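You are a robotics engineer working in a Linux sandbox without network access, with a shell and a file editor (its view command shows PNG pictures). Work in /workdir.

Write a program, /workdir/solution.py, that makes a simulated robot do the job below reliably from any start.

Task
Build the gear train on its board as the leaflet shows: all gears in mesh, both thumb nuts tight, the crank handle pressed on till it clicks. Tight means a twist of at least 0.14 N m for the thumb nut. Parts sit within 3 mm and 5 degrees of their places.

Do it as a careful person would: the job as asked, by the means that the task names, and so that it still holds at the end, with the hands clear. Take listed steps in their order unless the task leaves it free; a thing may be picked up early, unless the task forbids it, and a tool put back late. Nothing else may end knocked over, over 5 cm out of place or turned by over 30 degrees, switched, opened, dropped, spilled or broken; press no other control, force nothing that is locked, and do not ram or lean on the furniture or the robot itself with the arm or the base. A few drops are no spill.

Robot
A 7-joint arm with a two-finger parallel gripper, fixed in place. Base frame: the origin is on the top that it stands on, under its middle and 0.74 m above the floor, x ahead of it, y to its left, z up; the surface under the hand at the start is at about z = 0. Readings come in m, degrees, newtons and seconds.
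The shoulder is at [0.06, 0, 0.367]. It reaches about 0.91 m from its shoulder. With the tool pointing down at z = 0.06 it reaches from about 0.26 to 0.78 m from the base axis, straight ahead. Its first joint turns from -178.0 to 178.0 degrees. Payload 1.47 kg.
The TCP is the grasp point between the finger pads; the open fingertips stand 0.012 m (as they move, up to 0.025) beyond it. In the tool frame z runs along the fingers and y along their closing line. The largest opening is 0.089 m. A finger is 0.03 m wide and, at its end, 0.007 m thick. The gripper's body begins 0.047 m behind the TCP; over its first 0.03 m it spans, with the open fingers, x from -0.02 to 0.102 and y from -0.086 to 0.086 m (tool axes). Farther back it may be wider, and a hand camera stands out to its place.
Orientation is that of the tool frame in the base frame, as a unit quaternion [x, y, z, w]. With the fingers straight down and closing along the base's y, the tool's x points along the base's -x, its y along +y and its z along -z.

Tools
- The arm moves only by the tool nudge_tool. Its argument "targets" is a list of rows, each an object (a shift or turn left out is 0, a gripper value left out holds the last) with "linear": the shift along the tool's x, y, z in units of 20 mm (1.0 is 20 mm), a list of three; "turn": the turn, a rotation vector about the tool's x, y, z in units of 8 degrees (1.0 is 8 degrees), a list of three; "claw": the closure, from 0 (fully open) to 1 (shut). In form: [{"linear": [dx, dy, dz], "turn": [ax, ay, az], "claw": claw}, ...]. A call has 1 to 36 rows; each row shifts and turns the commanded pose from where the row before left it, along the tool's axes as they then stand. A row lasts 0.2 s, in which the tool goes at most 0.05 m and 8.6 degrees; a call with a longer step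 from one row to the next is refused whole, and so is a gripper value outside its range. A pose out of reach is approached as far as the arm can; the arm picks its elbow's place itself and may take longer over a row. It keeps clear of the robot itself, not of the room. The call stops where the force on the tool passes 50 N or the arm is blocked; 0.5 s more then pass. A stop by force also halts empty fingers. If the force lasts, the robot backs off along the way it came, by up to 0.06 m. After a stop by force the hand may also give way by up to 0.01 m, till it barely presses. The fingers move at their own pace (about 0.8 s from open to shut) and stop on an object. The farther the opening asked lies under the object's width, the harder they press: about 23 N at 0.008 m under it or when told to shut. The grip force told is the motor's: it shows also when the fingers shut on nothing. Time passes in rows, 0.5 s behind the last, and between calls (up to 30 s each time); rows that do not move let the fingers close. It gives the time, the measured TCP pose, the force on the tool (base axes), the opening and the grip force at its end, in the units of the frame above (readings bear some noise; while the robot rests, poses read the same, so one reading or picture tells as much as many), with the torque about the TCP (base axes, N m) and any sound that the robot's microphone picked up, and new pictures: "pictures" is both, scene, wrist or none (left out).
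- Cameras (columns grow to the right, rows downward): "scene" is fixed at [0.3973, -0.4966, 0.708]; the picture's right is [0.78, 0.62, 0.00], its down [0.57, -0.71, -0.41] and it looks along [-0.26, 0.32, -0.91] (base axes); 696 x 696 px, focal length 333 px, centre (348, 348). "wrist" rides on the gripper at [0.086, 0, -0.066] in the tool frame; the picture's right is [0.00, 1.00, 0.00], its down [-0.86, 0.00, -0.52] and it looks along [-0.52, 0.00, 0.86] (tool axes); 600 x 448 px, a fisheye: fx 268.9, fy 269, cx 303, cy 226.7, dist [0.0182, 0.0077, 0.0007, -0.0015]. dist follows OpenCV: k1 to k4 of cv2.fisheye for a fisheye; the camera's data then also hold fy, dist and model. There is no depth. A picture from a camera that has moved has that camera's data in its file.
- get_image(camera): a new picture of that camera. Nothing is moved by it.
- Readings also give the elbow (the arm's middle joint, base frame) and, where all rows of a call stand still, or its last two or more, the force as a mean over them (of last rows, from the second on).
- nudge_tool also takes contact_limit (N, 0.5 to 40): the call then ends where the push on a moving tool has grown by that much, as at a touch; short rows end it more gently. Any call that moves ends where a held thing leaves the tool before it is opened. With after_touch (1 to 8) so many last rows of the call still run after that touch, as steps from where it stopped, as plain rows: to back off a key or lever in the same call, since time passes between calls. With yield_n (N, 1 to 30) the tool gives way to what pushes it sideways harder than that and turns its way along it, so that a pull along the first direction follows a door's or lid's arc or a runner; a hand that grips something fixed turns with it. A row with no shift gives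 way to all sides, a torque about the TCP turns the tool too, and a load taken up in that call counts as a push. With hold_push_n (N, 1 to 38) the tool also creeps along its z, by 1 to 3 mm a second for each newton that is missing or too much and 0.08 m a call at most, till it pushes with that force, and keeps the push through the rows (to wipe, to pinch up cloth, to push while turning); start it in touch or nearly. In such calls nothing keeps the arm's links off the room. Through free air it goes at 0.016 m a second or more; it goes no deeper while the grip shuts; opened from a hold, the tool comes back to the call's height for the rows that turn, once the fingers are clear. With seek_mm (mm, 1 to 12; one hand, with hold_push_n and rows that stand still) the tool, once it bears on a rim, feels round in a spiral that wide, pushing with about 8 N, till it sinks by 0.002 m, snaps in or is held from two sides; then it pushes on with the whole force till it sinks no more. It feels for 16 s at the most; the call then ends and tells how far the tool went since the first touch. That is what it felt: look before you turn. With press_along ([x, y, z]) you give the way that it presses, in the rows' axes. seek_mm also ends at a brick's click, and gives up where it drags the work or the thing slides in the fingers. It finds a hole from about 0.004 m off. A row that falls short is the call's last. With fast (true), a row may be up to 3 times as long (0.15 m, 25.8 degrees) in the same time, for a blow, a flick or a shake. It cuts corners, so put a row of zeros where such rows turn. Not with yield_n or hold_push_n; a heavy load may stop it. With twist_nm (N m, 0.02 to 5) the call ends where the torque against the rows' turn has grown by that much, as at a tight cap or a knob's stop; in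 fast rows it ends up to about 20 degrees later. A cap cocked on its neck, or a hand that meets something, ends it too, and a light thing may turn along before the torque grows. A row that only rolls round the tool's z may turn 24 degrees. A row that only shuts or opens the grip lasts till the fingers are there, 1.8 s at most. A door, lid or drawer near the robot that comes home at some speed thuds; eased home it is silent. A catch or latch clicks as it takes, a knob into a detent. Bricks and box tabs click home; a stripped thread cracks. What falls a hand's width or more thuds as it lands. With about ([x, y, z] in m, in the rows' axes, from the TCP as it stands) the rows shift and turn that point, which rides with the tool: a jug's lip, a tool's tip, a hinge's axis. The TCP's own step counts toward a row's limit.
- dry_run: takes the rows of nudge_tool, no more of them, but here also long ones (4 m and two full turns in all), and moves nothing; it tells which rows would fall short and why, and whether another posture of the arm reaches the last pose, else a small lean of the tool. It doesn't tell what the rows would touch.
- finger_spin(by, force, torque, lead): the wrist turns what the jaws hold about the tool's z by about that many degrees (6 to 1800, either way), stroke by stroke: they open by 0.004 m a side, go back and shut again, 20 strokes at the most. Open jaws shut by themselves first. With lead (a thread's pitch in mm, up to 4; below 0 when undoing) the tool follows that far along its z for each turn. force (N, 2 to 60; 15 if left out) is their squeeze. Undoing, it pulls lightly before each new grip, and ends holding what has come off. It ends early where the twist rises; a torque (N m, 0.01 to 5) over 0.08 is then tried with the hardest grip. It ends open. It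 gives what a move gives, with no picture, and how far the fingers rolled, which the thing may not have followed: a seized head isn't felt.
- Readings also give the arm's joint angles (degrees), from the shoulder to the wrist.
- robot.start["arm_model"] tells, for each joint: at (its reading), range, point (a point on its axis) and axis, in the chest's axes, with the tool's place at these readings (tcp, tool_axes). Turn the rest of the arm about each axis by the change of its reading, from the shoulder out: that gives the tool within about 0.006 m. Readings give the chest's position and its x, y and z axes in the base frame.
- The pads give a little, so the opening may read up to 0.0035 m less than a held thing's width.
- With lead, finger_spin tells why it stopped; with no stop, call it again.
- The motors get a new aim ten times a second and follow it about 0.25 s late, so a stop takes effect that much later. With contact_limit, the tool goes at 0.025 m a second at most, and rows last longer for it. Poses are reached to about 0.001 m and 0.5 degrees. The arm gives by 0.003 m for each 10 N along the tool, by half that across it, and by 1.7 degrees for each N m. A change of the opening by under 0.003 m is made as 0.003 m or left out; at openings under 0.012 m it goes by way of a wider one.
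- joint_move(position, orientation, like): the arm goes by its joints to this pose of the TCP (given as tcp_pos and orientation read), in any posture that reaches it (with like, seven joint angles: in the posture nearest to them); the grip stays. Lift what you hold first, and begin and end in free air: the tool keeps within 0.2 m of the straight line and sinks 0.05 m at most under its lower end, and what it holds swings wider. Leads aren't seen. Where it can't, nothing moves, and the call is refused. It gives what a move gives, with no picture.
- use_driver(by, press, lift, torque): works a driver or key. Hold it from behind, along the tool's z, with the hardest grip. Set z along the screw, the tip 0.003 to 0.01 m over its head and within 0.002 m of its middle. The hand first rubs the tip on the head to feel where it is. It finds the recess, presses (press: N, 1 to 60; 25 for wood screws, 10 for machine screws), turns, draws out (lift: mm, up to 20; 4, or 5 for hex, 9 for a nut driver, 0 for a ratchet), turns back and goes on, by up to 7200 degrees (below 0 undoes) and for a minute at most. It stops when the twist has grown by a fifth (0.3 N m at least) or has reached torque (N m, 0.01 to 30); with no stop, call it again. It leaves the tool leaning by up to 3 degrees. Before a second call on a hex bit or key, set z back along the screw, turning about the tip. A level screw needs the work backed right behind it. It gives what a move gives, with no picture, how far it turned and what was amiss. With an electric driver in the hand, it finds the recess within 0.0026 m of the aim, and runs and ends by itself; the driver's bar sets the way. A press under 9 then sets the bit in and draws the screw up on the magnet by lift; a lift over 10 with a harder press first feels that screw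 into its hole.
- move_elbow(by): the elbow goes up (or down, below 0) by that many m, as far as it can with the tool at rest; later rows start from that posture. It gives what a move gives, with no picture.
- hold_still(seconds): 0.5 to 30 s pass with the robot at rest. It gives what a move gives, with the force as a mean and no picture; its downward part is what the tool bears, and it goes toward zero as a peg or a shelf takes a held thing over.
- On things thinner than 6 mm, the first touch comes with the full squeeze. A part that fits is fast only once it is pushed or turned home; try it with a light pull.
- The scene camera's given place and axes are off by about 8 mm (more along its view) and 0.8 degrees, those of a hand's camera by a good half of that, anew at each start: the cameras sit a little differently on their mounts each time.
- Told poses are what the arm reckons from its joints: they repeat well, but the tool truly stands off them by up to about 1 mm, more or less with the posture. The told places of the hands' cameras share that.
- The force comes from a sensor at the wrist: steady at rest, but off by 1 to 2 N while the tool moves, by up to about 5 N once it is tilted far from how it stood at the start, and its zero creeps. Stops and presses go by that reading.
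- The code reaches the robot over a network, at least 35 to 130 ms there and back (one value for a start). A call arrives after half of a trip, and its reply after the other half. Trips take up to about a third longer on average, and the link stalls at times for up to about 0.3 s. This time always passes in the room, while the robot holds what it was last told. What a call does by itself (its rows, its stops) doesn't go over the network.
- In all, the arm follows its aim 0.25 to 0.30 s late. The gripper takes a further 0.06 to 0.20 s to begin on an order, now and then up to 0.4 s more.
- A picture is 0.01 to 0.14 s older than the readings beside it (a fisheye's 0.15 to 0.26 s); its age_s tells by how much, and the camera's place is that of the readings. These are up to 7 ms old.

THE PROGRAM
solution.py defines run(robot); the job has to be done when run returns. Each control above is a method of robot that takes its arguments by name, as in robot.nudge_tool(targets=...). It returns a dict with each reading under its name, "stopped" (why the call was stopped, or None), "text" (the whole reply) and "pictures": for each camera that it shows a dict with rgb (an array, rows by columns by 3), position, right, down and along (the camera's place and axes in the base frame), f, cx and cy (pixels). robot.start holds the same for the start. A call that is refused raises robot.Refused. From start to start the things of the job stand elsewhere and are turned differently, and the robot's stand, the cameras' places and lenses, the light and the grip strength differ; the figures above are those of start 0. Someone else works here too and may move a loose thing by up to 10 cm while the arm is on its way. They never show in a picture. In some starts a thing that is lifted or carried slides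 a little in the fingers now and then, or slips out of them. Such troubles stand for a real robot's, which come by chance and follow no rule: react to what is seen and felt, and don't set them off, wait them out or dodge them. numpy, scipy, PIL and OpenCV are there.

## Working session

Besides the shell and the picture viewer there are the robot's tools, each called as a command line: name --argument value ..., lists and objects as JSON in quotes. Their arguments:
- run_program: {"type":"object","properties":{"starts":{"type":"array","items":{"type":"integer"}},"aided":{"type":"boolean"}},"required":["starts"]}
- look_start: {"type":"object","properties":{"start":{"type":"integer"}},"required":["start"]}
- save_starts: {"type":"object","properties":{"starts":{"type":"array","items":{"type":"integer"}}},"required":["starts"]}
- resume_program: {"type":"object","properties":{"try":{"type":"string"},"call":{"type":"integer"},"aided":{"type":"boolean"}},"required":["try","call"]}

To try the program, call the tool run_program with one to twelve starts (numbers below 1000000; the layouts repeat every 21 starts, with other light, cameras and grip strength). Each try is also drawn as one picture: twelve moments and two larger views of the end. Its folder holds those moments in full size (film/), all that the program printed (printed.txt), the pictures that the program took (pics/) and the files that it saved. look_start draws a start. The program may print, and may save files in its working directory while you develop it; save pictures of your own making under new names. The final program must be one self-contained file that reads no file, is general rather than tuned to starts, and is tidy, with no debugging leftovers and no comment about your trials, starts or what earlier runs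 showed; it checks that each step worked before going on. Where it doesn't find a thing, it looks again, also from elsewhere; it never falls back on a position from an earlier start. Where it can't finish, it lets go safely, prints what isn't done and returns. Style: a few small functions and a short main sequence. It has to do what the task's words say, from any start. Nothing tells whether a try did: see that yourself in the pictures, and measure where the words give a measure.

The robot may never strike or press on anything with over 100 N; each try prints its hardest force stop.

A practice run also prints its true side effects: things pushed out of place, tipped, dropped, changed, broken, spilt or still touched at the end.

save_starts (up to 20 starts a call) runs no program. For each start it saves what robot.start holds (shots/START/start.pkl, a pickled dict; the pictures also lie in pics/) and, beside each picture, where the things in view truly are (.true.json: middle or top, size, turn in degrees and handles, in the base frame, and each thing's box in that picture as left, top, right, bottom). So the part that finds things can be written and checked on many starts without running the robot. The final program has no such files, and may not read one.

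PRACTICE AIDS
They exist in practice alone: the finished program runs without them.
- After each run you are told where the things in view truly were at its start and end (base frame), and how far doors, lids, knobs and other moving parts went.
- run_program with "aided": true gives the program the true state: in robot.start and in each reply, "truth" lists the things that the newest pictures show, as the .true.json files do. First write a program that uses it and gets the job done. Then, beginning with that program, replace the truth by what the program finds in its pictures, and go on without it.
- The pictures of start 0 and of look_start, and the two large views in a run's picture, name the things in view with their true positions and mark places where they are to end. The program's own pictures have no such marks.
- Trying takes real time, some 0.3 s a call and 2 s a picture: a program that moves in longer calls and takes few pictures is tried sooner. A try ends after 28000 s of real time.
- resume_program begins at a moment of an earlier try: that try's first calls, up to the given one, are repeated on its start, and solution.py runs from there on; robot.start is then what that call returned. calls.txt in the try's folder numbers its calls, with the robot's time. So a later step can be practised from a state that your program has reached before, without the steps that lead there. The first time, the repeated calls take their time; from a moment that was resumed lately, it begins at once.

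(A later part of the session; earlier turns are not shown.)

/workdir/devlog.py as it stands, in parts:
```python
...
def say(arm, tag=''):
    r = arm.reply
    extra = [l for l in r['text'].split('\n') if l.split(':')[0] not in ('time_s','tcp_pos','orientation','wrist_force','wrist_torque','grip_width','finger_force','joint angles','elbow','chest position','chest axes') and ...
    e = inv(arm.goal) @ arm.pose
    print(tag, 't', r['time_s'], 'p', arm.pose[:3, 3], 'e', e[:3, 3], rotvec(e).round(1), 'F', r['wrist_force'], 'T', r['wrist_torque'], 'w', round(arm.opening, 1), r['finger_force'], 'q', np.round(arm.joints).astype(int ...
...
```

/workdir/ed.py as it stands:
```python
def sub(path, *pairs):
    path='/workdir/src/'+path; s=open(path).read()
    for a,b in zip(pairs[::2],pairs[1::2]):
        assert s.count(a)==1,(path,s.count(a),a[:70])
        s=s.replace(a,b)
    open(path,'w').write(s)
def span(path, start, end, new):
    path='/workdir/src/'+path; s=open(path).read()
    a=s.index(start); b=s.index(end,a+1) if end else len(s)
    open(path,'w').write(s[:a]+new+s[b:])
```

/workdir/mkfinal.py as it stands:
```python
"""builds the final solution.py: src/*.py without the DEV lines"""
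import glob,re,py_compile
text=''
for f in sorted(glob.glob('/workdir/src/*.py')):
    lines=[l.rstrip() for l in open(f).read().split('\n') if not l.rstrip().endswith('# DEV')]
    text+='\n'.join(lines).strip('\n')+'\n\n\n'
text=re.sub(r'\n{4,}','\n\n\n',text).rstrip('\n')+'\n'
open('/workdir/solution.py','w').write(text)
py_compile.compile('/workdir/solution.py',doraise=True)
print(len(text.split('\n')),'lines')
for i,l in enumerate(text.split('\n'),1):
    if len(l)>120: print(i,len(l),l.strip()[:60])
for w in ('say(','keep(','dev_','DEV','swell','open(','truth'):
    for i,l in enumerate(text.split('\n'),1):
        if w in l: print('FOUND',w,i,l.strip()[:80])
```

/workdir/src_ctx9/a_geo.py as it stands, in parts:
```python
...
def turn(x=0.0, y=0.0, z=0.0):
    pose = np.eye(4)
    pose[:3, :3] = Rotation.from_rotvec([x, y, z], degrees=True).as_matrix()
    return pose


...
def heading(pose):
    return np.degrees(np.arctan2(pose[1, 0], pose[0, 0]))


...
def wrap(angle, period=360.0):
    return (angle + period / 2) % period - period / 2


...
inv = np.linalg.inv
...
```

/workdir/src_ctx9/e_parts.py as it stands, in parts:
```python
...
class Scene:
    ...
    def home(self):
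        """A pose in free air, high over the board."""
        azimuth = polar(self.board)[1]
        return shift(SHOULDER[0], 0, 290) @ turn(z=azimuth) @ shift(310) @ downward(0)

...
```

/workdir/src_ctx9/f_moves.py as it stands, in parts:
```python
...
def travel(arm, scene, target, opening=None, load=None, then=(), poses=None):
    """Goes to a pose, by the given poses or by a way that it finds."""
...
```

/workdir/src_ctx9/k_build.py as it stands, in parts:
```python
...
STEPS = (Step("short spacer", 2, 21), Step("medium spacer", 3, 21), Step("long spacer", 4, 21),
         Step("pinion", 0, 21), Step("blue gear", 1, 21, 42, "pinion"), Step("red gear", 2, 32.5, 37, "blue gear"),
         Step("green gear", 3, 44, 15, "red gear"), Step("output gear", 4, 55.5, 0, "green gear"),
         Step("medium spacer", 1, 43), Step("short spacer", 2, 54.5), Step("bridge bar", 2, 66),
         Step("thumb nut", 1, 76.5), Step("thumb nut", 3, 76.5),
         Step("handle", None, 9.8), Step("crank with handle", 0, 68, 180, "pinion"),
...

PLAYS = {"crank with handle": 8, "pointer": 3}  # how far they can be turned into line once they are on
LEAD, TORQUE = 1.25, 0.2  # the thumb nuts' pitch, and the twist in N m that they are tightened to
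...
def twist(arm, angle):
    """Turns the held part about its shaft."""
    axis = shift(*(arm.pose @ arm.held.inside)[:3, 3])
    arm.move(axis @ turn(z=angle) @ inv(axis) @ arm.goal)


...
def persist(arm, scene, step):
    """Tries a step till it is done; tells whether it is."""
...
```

```bash
cd /workdir && for d in runs/040_* runs/041_* runs/044_*; do echo "$(basename $d) pinion: $(grep 'inspected pinion' $d/log.txt | awk '{print $NF}' | tr '\n' ' ') | crank: $(grep 'inspected crank' $d/log.txt | awk '{print $NF}' | tr '\n' ' ') | out: $(grep 'inspected output' $d/log.txt | awk '{print $NF}' | tr '\n' ' ') | ptr: $(grep 'inspected pointer' $d/log.txt | awk '{print $NF}' | tr '\n' ' ')"; done
```

```text
040_start109 pinion: 121.1 119.6  | crank: 177.9  | out: 60.6 60.6  | ptr: -0.1 
040_start111 pinion: 63.7 64.3  | crank: -179.6  | out: 59.6 59.5  | ptr: 0.2 
040_start112 pinion: 117.2 115.8  | crank: 179.3  | out: 60.2 48.0 58.5  | ptr: -0.2 
040_start113 pinion: 60.9 61.8  | crank: 178.4  | out: 59.6 59.7  | ptr: -0.2 
040_start114 pinion: 61.2 63.3  | crank: 177.4  | out: 0.3 0.2  | ptr: 0.2 
040_start115 pinion: 119.8 122.4  | crank: 179.9 -175.0  | out: 0.1 -0.0  | ptr: 0.4 
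040_start116 pinion: 58.3 59.6  | crank: 177.1 -177.6  | out: 120.4 120.2  | ptr: 0.3 
040_start117 pinion: 179.4 -179.5  | crank: 175.2  | out: -0.1 -0.1  | ptr: 0.1 
040_start118 pinion: 60.5 61.4  | crank: 178.5  | out: 119.3 119.2  | ptr: -0.5 
040_start119 pinion: 61.0 58.6  | crank: 177.1  | out: 59.8 59.6  | ptr: -0.3 
041_start120 pinion: 124.9 123.0  | crank: 170.2 176.2 174.2  | out: 60.4 60.2  | ptr: 1.1 
041_start121 pinion: 117.7 115.8  | crank: 176.3  | out: 59.4 59.4  | ptr: 0.4 
041_start122 pinion: 118.0 120.8  | crank: 179.6  | out: -0.2 -0.2  | ptr: 0.1 
041_start123 pinion: 58.7 60.7  | crank: 178.5  | out: 59.9 59.8 60.2  | ptr: -0.1 0.1 -2.7 0.1 
041_start124 pinion: 120.9 121.5  | crank: 178.9  | out: 0.2 0.3 0.1  | ptr: -0.5 
041_start125 pinion: 63.6 63.4  | crank: 178.2  | out: 0.1 0.1  | ptr: -0.5 
041_start126 pinion: 60.9 62.9  | crank: 176.8 -177.2  | out: -0.1 -0.2  | ptr: -0.3 
041_start127 pinion: 63.0 64.4  | crank: 179.3  | out: 0.5 0.6 0.6  | ptr: 0.7 
041_start128 pinion: 56.8 69.7  | crank: -178.5  | out: 0.4 0.3  | ptr: -0.2 
041_start129 pinion: 123.6 118.3  | crank: 175.6  | out: 0.0 -0.1  | ptr: -0.1 
041_start131 pinion: 120.7 117.5  | crank: 178.9  | out: 60.2 60.2  | ptr: -0.0 
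041_start133 pinion: 121.0 120.3  | crank: 178.1  | out: 60.1 60.3  | ptr: -0.4 
044_start130 pinion: 118.9 118.8  | crank: 178.3  | out: 0.4 0.2  | ptr: 0.4 
044_start132 pinion: 55.5 79.2  | crank: -170.1  | out: 62.0 61.9  | ptr: -0.4 
044_start134 pinion: 63.3 60.1  | crank: 178.7  | out: 59.9 59.9  | ptr: 0.2 
044_start135 pinion: 62.5 64.4  | crank: 178.0  | out: -0.0 -0.2  | ptr: 0.7 
044_start136 pinion: 59.8 61.6  | crank: 178.7  | out: 0.1 -0.0  | ptr: -0.4 
044_start137 pinion: 62.4 61.6  | crank: 179.0  | out: 119.6 119.5  | ptr: -0.2 
044_start138 pinion: -177.5 179.1  | crank: 178.0  | out: -0.3 -0.4  | ptr: 0.2 
044_start139 pinion: 57.5 60.6  | crank: 178.1  | out: 59.4 59.4  | ptr: 0.2 
044_start140 pinion: 2.0 -1.9  | crank: 177.0  | out: 60.0 59.9  | ptr: -0.5 
044_start141 pinion: 57.4 55.3  | crank: 177.4  | out: 60.0 60.1  | ptr: 0.8 
044_start142 pinion: 122.4 123.5  | crank: -179.3  | out: 59.7 59.5  | ptr: 0.2 
044_start144 pinion: 57.1 56.8  | crank: 179.5  | out: -0.3 -0.4  | ptr: -0.4 
```

```bash
cd /workdir && cat mkexp.py; cat e13.py | head -30; ls runs/044_start132 | grep -v x_; grep -n "1280\.\|1279\." runs/044_start132/calls.txt | cut -c1-150; cat devlog.py
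```

```text
# mkexp.py state.pkl body.py : solution.py = src + devlog + embedded state + body (defines exp(arm,scene))
import sys,pickle,base64,zlib,glob
s=open(sys.argv[1],'rb').read()
src=''.join(open(f).read() for f in sorted(glob.glob('/workdir/src/*.py')))+open('/workdir/devlog.py').read()
src+='''
import pickle,base64,zlib
_S=pickle.loads(zlib.decompress(base64.b64decode(%r)))
def T(arm,*names):
    arm.look()
    th=_robot.last_truth; th=th['things'] if isinstance(th,dict) else th
    print('   TRUTH',[(t['name'],t['centre'],t['yaw'],t['tilt'],t['foot_top_z']) for t in th if any(n in t['name'] for n in names)])
def run(robot):
    dev_start(robot)
    import sys; sys.stdout=_out
    s=_S; arm=Arm(robot); arm.mount=s['mount']
    sc=Scene(s['board'],s['wood']); sc.bare=np.unpackbits(s['bare'])[:sc.bare.size].reshape(sc.SIZE).astype(bool)
    sc.loose=[Part(KINDS[n],f,l,c) for n,f,l,c in s['loose']]; sc.built=[Part(KINDS[n],f) for n,f in s['built']]; sc.leaflets=s['leaflets']
    sys.stdout=open('log.txt','w',buffering=1)
    try: exp(arm,sc)
    finally: sys.stdout=_out
'''%base64.b64encode(zlib.compress(s))
open('/workdir/solution.py','w').write(src+open(sys.argv[2]).read())
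def exp(arm,sc):
    arm.held=Held(KINDS['crank with handle'],np.eye(4),25)
    release(arm,76); say(arm,'released'); 
    part=Part(KINDS['crank with handle'],sc.shaft(0,68)@turn(z=180)); sc.built.append(part)
    inspect(arm,sc,part); T(arm,'crank')
calls.txt
film
film.png
log.txt
pics
printed.txt
solution.py
state_0142.pkl
state_0161.pkl
state_0203.pkl
state_0269.pkl
state_0309.pkl
state_0347.pkl
state_0395.pkl
state_0444.pkl
state_0490.pkl
state_0530.pkl
state_0571.pkl
state_0610.pkl
state_0653.pkl
state_0898.pkl
state_1142.pkl
state_1280.pkl
state_1339.pkl
674:674 1279.3 s nudge_tool
675:675 1280.5 s nudge_tool
676:676 1280.7 s dry_run


# ---------------------------------------------------------------- DEV ONLY
import json as _json, time as _time
from PIL import Image as _Image
np.set_printoptions(precision=2, suppress=True, linewidth=200)
def say(arm, tag=''):
    r = arm.reply
    extra = [l for l in r['text'].split('\n') if l.split(':')[0] not in ('time_s','tcp_pos','orientation','wrist_force','wrist_torque','grip_width','finger_force','joint angles','elbow','chest position','chest axes') and not l.startswith('joints allow') and 'picture' not in l]
    e = inv(arm.goal) @ arm.pose
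    print(tag, 't', r['time_s'], 'p', arm.pose[:3, 3], 'e', e[:3, 3], rotvec(e).round(1), 'F', r['wrist_force'], 'T', r['wrist_torque'], 'w', round(arm.opening, 1), r['finger_force'], 'q', np.round(arm.joints).astype(int).tolist(), '|', ' / '.join(extra))
_N=[0]
def keep(view, tag, what=None):
    c = {k: (v.tolist() if hasattr(v, 'tolist') else v) for k, v in view.lens.items() if k != 'rgb'}
    _N[0]+=1; name='x_%03d_%s'%(_N[0],tag)
    _Image.fromarray(view.lens['rgb']).save(name+'.png')
    if view.tool is not None:
        c['tcp'] = (view.tool[:3, 3] / 1000).tolist(); c['quat'] = Rotation.from_matrix(view.tool[:3, :3]).as_quat().tolist(); c['grip'] = view.opening / 1000
    if isinstance(what, Part): what=(what.kind.name, what.pose)
    if what: c['what']=[what[0]]+[p.tolist() for p in what[1:]]
    c['pose'] = view.pose.tolist()
    _json.dump(c, open(name+'.json', 'w'))
    if what: print('      ->',name)
def dev_start(robot):
    import sys
    global _out,_robot
    class _R: last_truth=None
    _robot=_R(); _read=Arm.read
    def read(self,reply):
        if reply.get('truth'): _robot.last_truth=reply['truth']
        _read(self,reply)
    Arm.read=read
    _out=sys.stdout; sys.stdout=open('log.txt','w',buffering=1)
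def dev_state(arm, scene):
    import pickle
    _N[0]+=0
    pickle.dump(dict(t=arm.reply['time_s'],mount=arm.mount,board=scene.board,leaflets=scene.leaflets,wood=scene.wood,bare=np.packbits(scene.bare),loose=[(p.kind.name,p.frame,p.lying,p.score) for p in scene.loose],built=[(p.kind.name,p.frame) for p in scene.built]),open('state_%04d.pkl'%arm.reply['time_s'],'wb'))
def dev_end(arm, scene):
    import sys
    sys.stdout.flush(); sys.stdout=_out
    L=open('log.txt').read().split('\n')
    print('built',len(scene.built),'|',' | '.join(l[:70] for l in L if l.startswith(('Setback','Not done')))[:600])
def dev_truth(view, kind, pose):
    T=_robot.last_truth
    if not T: return ''
    T=T['things'] if isinstance(T,dict) else T
    c=apply(pose,kind.shape.middle)
    t=min(T,key=lambda t:norm(np.multiply(t['centre'],1000)-c))
    return 'TRUE-fit %s tilt %s/%.0f'%((view.tool[:3,:3].T@(np.multiply(t['centre'],1000)-c)).round(1),t['tilt'],tilt(pose))
def dev_search(arm, scene, kind, near):
    import pickle
    T=_robot.last_truth; T=T and (T['things'] if isinstance(T,dict) else T)
    pickle.dump(dict(n=_N[0],kind=kind.name,near=near,truth=T,handle_on=scene.handle_on,mount=arm.mount,board=scene.board,leaflets=scene.leaflets,wood=scene.wood,bare=np.packbits(scene.bare),loose=[(p.kind.name,p.frame,p.lying,p.score) for p in scene.loose],built=[(p.kind.name,p.frame) for p in scene.built]),open('search_%03d.pkl'%_N[0],'wb'))
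```

```bash
cd /workdir && grep -n -A14 "def twist\|def put_on" src/k_build.py; ls -t *.py | head; cat e.py
```

```text
108:def twist(arm, angle):
109-    """Turns the held part about its shaft."""
110-    axis = shift(*(arm.pose @ arm.held.inside)[:3, 3])
111-    arm.move(axis @ turn(z=angle) @ inv(axis) @ arm.goal)
112-
113-
114-def slide_down(arm, step, height):
115-    """Takes the held part down its shaft, turning it to and fro where it catches; tells whether it got there."""
116-    lower(arm, height + (12 if step.name.endswith(("gear", "bar")) else 4), 2.5)
117-    for angle in (3, -6, 9, -12, 6):
118-        if lower(arm, height) < 1.5:
119-            return True
120-        if step.name in ("handle", "bridge bar"):
121-            break
122-        twist(arm, angle)
--
169:def put_on(arm, scene, step):
170-    """Takes the held part to its seat; gives the seat, and whether the part was felt to get there."""
171-    try:
172-        seat, height = enter(arm, scene, step)
173-        felt = tighten(arm, seat) if step.name == "thumb nut" else slide_down(arm, step, height)
174-    except Trouble:  # a part that slips out over its shaft may slide home by itself
175-        pose = arm.pose @ arm.held.inside
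176-        seat = min(seats(scene, step)[0], key=lambda seat: norm(rotvec(inv(seat) @ pose)))
177-        if arm.held.gone(arm) and norm((pose - seat)[:2, 3]) < 20:
178-            say(arm, '    slipped over the shaft')  # DEV
179-            return seat, False
180-        raise
181-    if felt and step.name in PLAYS:
182-        angle = np.clip(wrap(step.yaw - heading(inv(scene.board) @ seat)), -PLAYS[step.name], PLAYS[step.name])
183-        twist(arm, angle)
solution.py
e13.py
st2.py
st.py
e12.py
t12.py
t11.py
t9.py
t10.py
t8.py
from ed import *
sub('i_plan.py','''                if cost == np.inf and polar(tool)[0] < 300 and not self.short(tool, hold.width, 2, 62):
                    entry = tool @ shift(z=-35)
                    cost = abs(lean) + 15 * rank + 30 + self.cost(entry, hold.width, 40) + strain(self.scene, self.grid, tool)
''','''                if cost == np.inf and polar(tool)[0] < 300 and not self.short(tool, hold.width, 2, 72):
                    entry = min((tool @ shift(z=-back) for back in (35, 55, 75)), key=lambda pose: self.cost(pose, hold.width, 40))
                    cost = abs(lean) + 15 * rank + 30 + self.cost(entry, hold.width, 40) + strain(self.scene, self.grid, tool)
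''')
```

```bash
cd /workdir && python - <<'E'
from ed import *
sub('k_build.py','''        angle = np.clip(wrap(step.yaw - heading(inv(scene.board) @ seat)), -PLAYS[step.name], PLAYS[step.name])
        twist(arm, angle)
        seat = seat @ turn(z=angle)
''','''        twist(arm, np.clip(wrap(step.yaw - heading(inv(scene.board) @ seat)), -PLAYS[step.name], PLAYS[step.name]))
        seat = seat @ turn(z=heading(inv(seat) @ arm.pose @ arm.held.inside))
        say(arm, '    twisted')  # DEV
''')
sub('k_build.py','PLAYS = {"crank with handle": 8, "pointer": 3}','PLAYS = {"crank with handle": 30, "pointer": 3}')
E
cat > e14.py <<'E'
def exp(arm,sc):
    sc.handle_on=True
    for step in STEPS[-2:]:
        persist(arm,sc,step)
    travel(arm,sc,sc.home(),89)
E
python mkexp.py runs/044_start132/state_1280.pkl e14.py; sed -n 178,190p src/k_build.py
```

```text
            say(arm, '    slipped over the shaft')  # DEV
            return seat, False
        raise
    if felt and step.name in PLAYS:
        twist(arm, np.clip(wrap(step.yaw - heading(inv(scene.board) @ seat)), -PLAYS[step.name], PLAYS[step.name]))
        seat = seat @ turn(z=heading(inv(seat) @ arm.pose @ arm.held.inside))
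        say(arm, '    twisted')  # DEV
    return seat, felt


def regrip(arm, scene, nut):
    """Takes hold of a nut that sits on its shaft."""
    width, azimuth = nut.rest.holds[0].width, polar(nut.frame)[1]
```

resume_program --try "044_start132" --call 675

```text
start 132: the program ran to its end; ended at 1395 s after 74 calls; force stops 0; side effects: none; picture: runs/045_start132/film.png
truly, at the start (base frame, m): drive pinion middle [0.373, 0.119, 0.029], turned -161.0 degrees; double gear middle [0.464, 0.278, 0.011], turned 116.0 degrees; double gear middle [0.17, 0.12, 0.011], turned -37.0 degrees; double gear middle [0.205, 0.289, 0.011], turned -55.0 degrees; output gear middle [0.406, 0.012, 0.012], turned 172.0 degrees; short spacer middle [0.383, -0.462, 0.006], turned 128.0 degrees; short spacer middle [0.39, -0.358, 0.006], turned -112.0 degrees; medium spacer middle [0.165, -0.103, 0.012], turned -110.0 degrees; medium spacer middle [0.139, -0.169, 0.012], turned -147.0 degrees; long spacer middle [0.364, -0.212, 0.017], turned -153.0 degrees; bridge bar middle [0.4, -0.289, 0.005], turned 24.0 degrees; hand crank middle [0.418, -0.098, 0.011], turned 164.0 degrees; output pointer middle [0.436, -0.182, 0.005], turned -97.0 degrees; thumb nut middle [0.395, -0.532, 0.007], turned -39.0 degrees; thumb nut middle [0.211, -0.444, 0.007], turned 113.0 degrees; crank handle middle [0.285, -0.383, 0.009], turned -68.0 degrees
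truly, at the end (base frame, m): drive pinion middle [0.26, -0.044, 0.05], turned 150.0 degrees; double gear middle [0.26, -0.097, 0.032], turned 11.0 degrees; double gear middle [0.26, -0.15, 0.043], turned -51.0 degrees; double gear middle [0.26, -0.203, 0.055], turned 163.0 degrees; output gear middle [0.26, -0.255, 0.067], turned 150.0 degrees; medium spacer middle [0.26, -0.097, 0.055], turned -79.0 degrees; bridge bar middle [0.26, -0.15, 0.071], turned -90.0 degrees; hand crank middle [0.26, -0.032, 0.079], turned 90.0 degrees; output pointer middle [0.26, -0.267, 0.073], turned -90.0 degrees; thumb nut middle [0.26, -0.203, 0.084], turned -20.0 degrees; thumb nut middle [0.26, -0.097, 0.084], turned 156.0 degrees; crank handle middle [0.26, -0.015, 0.09], turned -103.0 degrees; gear train leaflet middle [0.579, -0.15, 0.133], turned -90.0 degrees
```

```bash
cd /workdir && cut -c1-260 runs/045_start132/log.txt | grep -v "\->"
```

```text
STEP crank with handle 0 0 t 1280.2
    board 0.54 [-0.15 -0.19 -0.36]
  inspected pinion share 0.58 [-0.03  0.04  0.25] yaw 79.0 
  located crank with handle 0 score 0.84 share 0.83 [418.45 -96.79  17.77] 163.31454965640506
    grasp cost 48 (10, -2, 25)
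    gripped t 1300.8 p [430.3 -99.9  28.2] e [ 0.47 -0.33  0.65] [-0.1 -0.3  0.2] F [-0.1, 0.7, -0.6] T [-0.1, -0.03, -0.02] w 24.8 24.2 q [-14, 28, -1, 151, -2, -9, 4] | mean force: [0.01, 0.82, -0.65]
    in hand [0.75 0.61 0.58 0.61 0.56 0.61 0.39 0.27] [-0.37 -0.86  0.09] [ 0.2   0.1  -0.87] 
    board 0.85 [-0.69  0.69  0.06]
    lowered to 71.5, left -0.1 t 1313.2 p [260.5 -44.9  99.8] e [-0.31 -0.84 -0.43] [-0.2  0.3  0.3] F [-0.2, 0.5, -0.5] T [-0.08, -0.05, 0.0] w 24.8 24.1 q [30, -20, -57, 178, -77, 24, 120] | 
    lowered to 72.0, left -0.6 t 1313.2 p [260.5 -44.9  99.8] e [-0.31 -0.84 -0.43] [-0.2  0.3  0.3] F [-0.2, 0.5, -0.5] T [-0.08, -0.05, 0.0] w 24.8 24.1 q [30, -20, -57, 178, -77, 24, 120] | 
    lowered to 68.0, left 0.3 t 1314.6 p [260.6 -44.6  96.7] e [-0.51 -1.03 -0.78] [-0.2  0.3  0.3] F [-0.4, 0.5, -0.6] T [-0.1, -0.07, 0.0] w 24.8 24.6 q [31, -17, -58, 177, -78, 22, 121] | 
    twisted t 1315.8 p [260.2 -44.4  96.4] e [-0.56 -0.88 -0.49] [-0.1  0.3 -0. ] F [-1.6, -1.7, -0.1] T [-0.18, -0.02, 0.0] w 24.8 23.7 q [32, -16, -55, 176, -68, 24, 134] | 
    elbow [ 35. -60. -56. 174. -51.  68.  28.] [  6. -43. -20. 177. -19.  51.   5.] [ 1.12 -1.24 -0.28]
    board 0.61 [-0.74  0.4   0.19]
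  inspected crank with handle share 0.49 [ 0.06 -0.04  0.37] yaw 177.9 
STEP pointer 4 0 t 1325.2
    elbow [ -4. -11. -49. 156. -21.  36. -35.] [ -4. -11. -49. 156. -21.  36. -35.] [ 0.68 -0.47 -0.24]
    board 0.58 [ 0.06 -0.37 -0.22]
  inspected output gear share 0.73 [ 0.06  0.01 -0.27] yaw 61.6 
    elbow [  8.  17. -28. 147.  30.  14. -22.] [  8.  17. -28. 147.  30.  14. -22.] [-0.26 -0.44  0.56]
  located pointer 0 score 0.73 share 0.85 [ 436.87 -181.62    4.78] -96.3924491676616
    grasp cost 8 (0, -72, 25)
    elbow [ 16.  35. -33. 135.  51.  24.  35.] [ -3.  29. -17. 137.  29.  16.  51.] [ 0.07 -0.37  0.68]
    gripped t 1349.2 p [ 438.4 -169.5   25.6] e [-0.23  0.21  0.71] [0.  0.  0.4] F [-0.5, 0.6, -1.1] T [-0.08, -0.08, -0.01] w 24.8 23.7 q [-6, 32, -14, 136, 31, 14, 49] | mean force: [-0.59, 0.43, -0.52]
    elbow [ -8.   1. -43. 159.   3.  20.  35.] [ -8.   1. -43. 159.   2.  20.  35.] [-0.71 -0.15 -0.28]
    in hand [0.82 0.71 0.64 0.66 0.62 0.68 0.58 0.67] [ 0.25 -0.62  0.05] [-0.04 -0.18  0.51] 
    board 0.7 [-0.19 -0.02  0.13]
    lowered to 71.5, left 5.0 t 1360.7 p [ 261.  -253.9  102.2] e [ 0. -0.  0.] [-0. -0. -0.] F [-0.9, 0.1, -0.3] T [-0.03, -0.06, -0.01] w 24.8 23.7 q [-9, 6, -40, 159, 13, 17, 26] | stopped in row 8: the force on the tool changed by as much as was asked; the
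    elbow [ -8.   1. -44. 159.   2.  20.  34.] [ -8.   1. -44. 159.   2.  20.  34.] [-0.18 -0.79 -0.93]
    in hand [0.85 0.74 0.67 0.68 0.65 0.68 0.66 0.65] [-0.07  0.37 -0.01] [ 0.08 -0.1   0.12] 
    board 0.67 [-0.45 -0.2   0.06]
    lowered to 71.5, left 5.4 t 1371.2 p [ 261.1 -253.8  102.6] e [0. 0. 0.] [-0. -0. -0.] F [-0.9, 0.8, -0.2] T [-0.12, -0.07, -0.01] w 24.8 24.2 q [-9, 6, -40, 159, 14, 17, 26] | stopped in row 7: the force on the tool changed by as much as was asked; the co
    felt t 1380.1 p [ 260.  -253.5   93.1] e [-0.  0.  0.] [ 0.  0. -0.] F [0.3, -0.3, -0.5] T [-0.06, -0.11, -0.01] w 24.4 24.1 q [-11, 8, -36, 159, 21, 14, 21] | mean force: [-0.63, 1.27, 3.42] / the tool went since the first touch: [-0.001, 0.0007, -0.0003]
    lowered to 71.5, left -4.0 t 1380.1 p [ 260.  -253.5   93.1] e [-0.  0.  0.] [ 0.  0. -0.] F [0.3, -0.3, -0.5] T [-0.06, -0.11, -0.01] w 24.4 24.1 q [-11, 8, -36, 159, 21, 14, 21] | mean force: [-0.63, 1.27, 3.42] / the tool went since the first touch: [-0
    lowered to 67.5, left -0.0 t 1380.1 p [ 260.  -253.5   93.1] e [-0.  0.  0.] [ 0.  0. -0.] F [0.3, -0.3, -0.5] T [-0.06, -0.11, -0.01] w 24.4 24.1 q [-11, 8, -36, 159, 21, 14, 21] | mean force: [-0.63, 1.27, 3.42] / the tool went since the first touch: [-0
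    twisted t 1380.9 p [ 260.1 -253.5   93.1] e [ 0.02 -0.09  0.  ] [ 0.  -0.   0.2] F [0.1, 0.1, -0.4] T [-0.07, -0.08, 0.0] w 24.4 23.7 q [-11, 8, -36, 159, 21, 14, 22] | 
    elbow [-10.  -9. -44. 154. -17.  36. -39.] [-10.  -9. -44. 154. -17.  36. -39.] [-0.34 -0.37 -0.15]
    board 0.58 [-0.06 -0.22 -0.14]
  inspected pointer share 0.88 [-0.04  0.04  0.96] yaw -0.2 
    elbow [-12. -32. -22. 151. -14.  60.  12.] [-25. -30. -11. 151.  -6.  59.   6.] [-0.3  -0.13  0.1 ]
```

View /workdir/runs/045_start132/film.png

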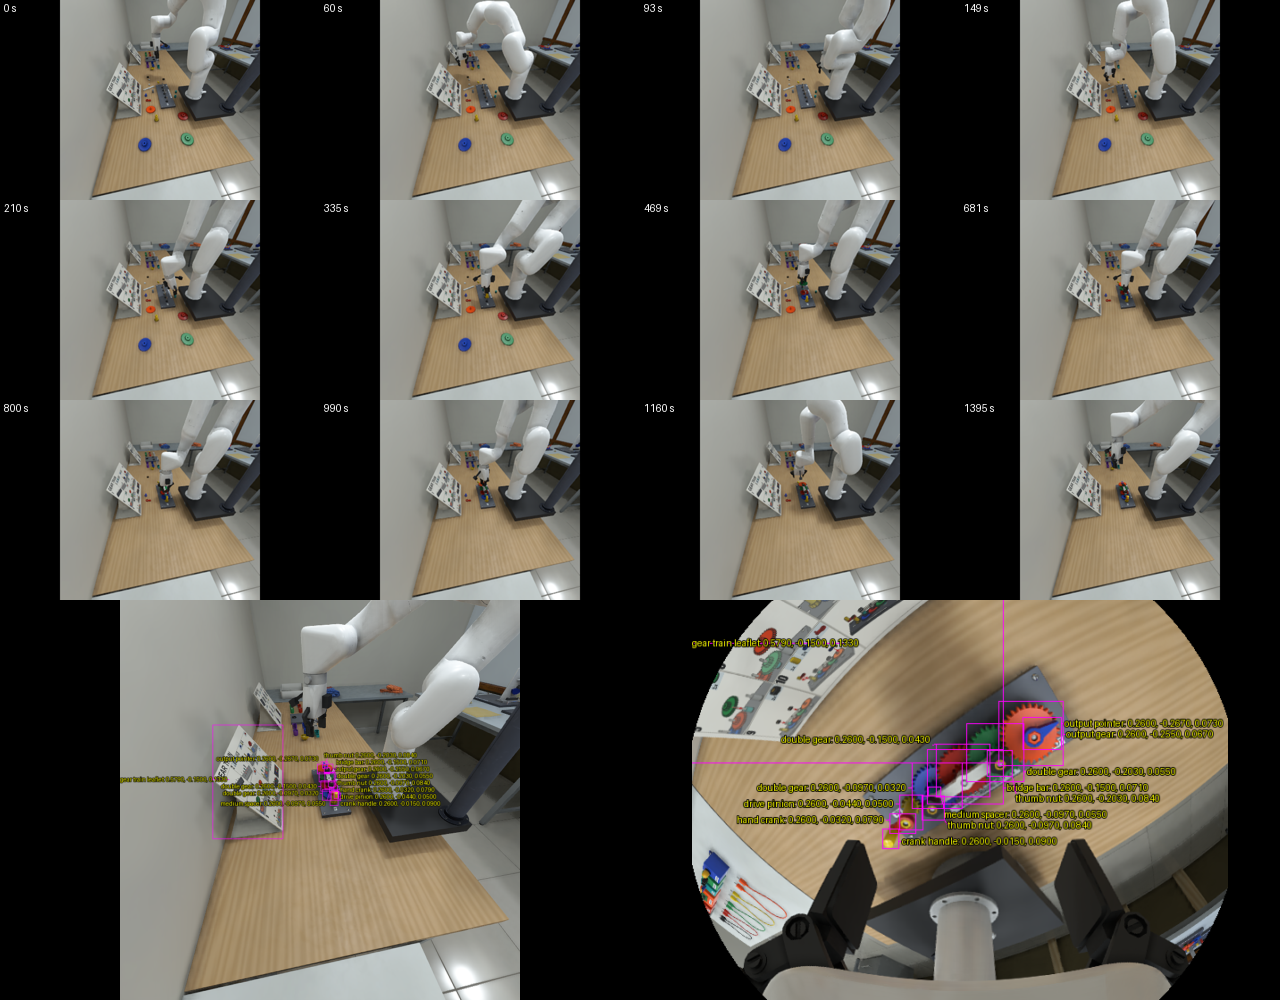

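```bash
cd /workdir && python mkfinal.py && rm -rf src_ctx10 && cp -r src src_ctx10 && cp solution.py final_046.py && md5sum solution.py
```

```text
1699 lines
FOUND swell 964 Blur and chamfers change how large a thing looks, so the fit may swell the shape
FOUND swell 966 swell = shift(*shape.middle) @ np.diag([1 + (x[6] - 0.08) / shape.radius] * 3 + 
FOUND swell 967 return [(view, view.pose, base @ motion(x) @ tail @ swell, shape.edges) for view
9596ccf998b22c0f51ccbc0162c69a7f  solution.py
```

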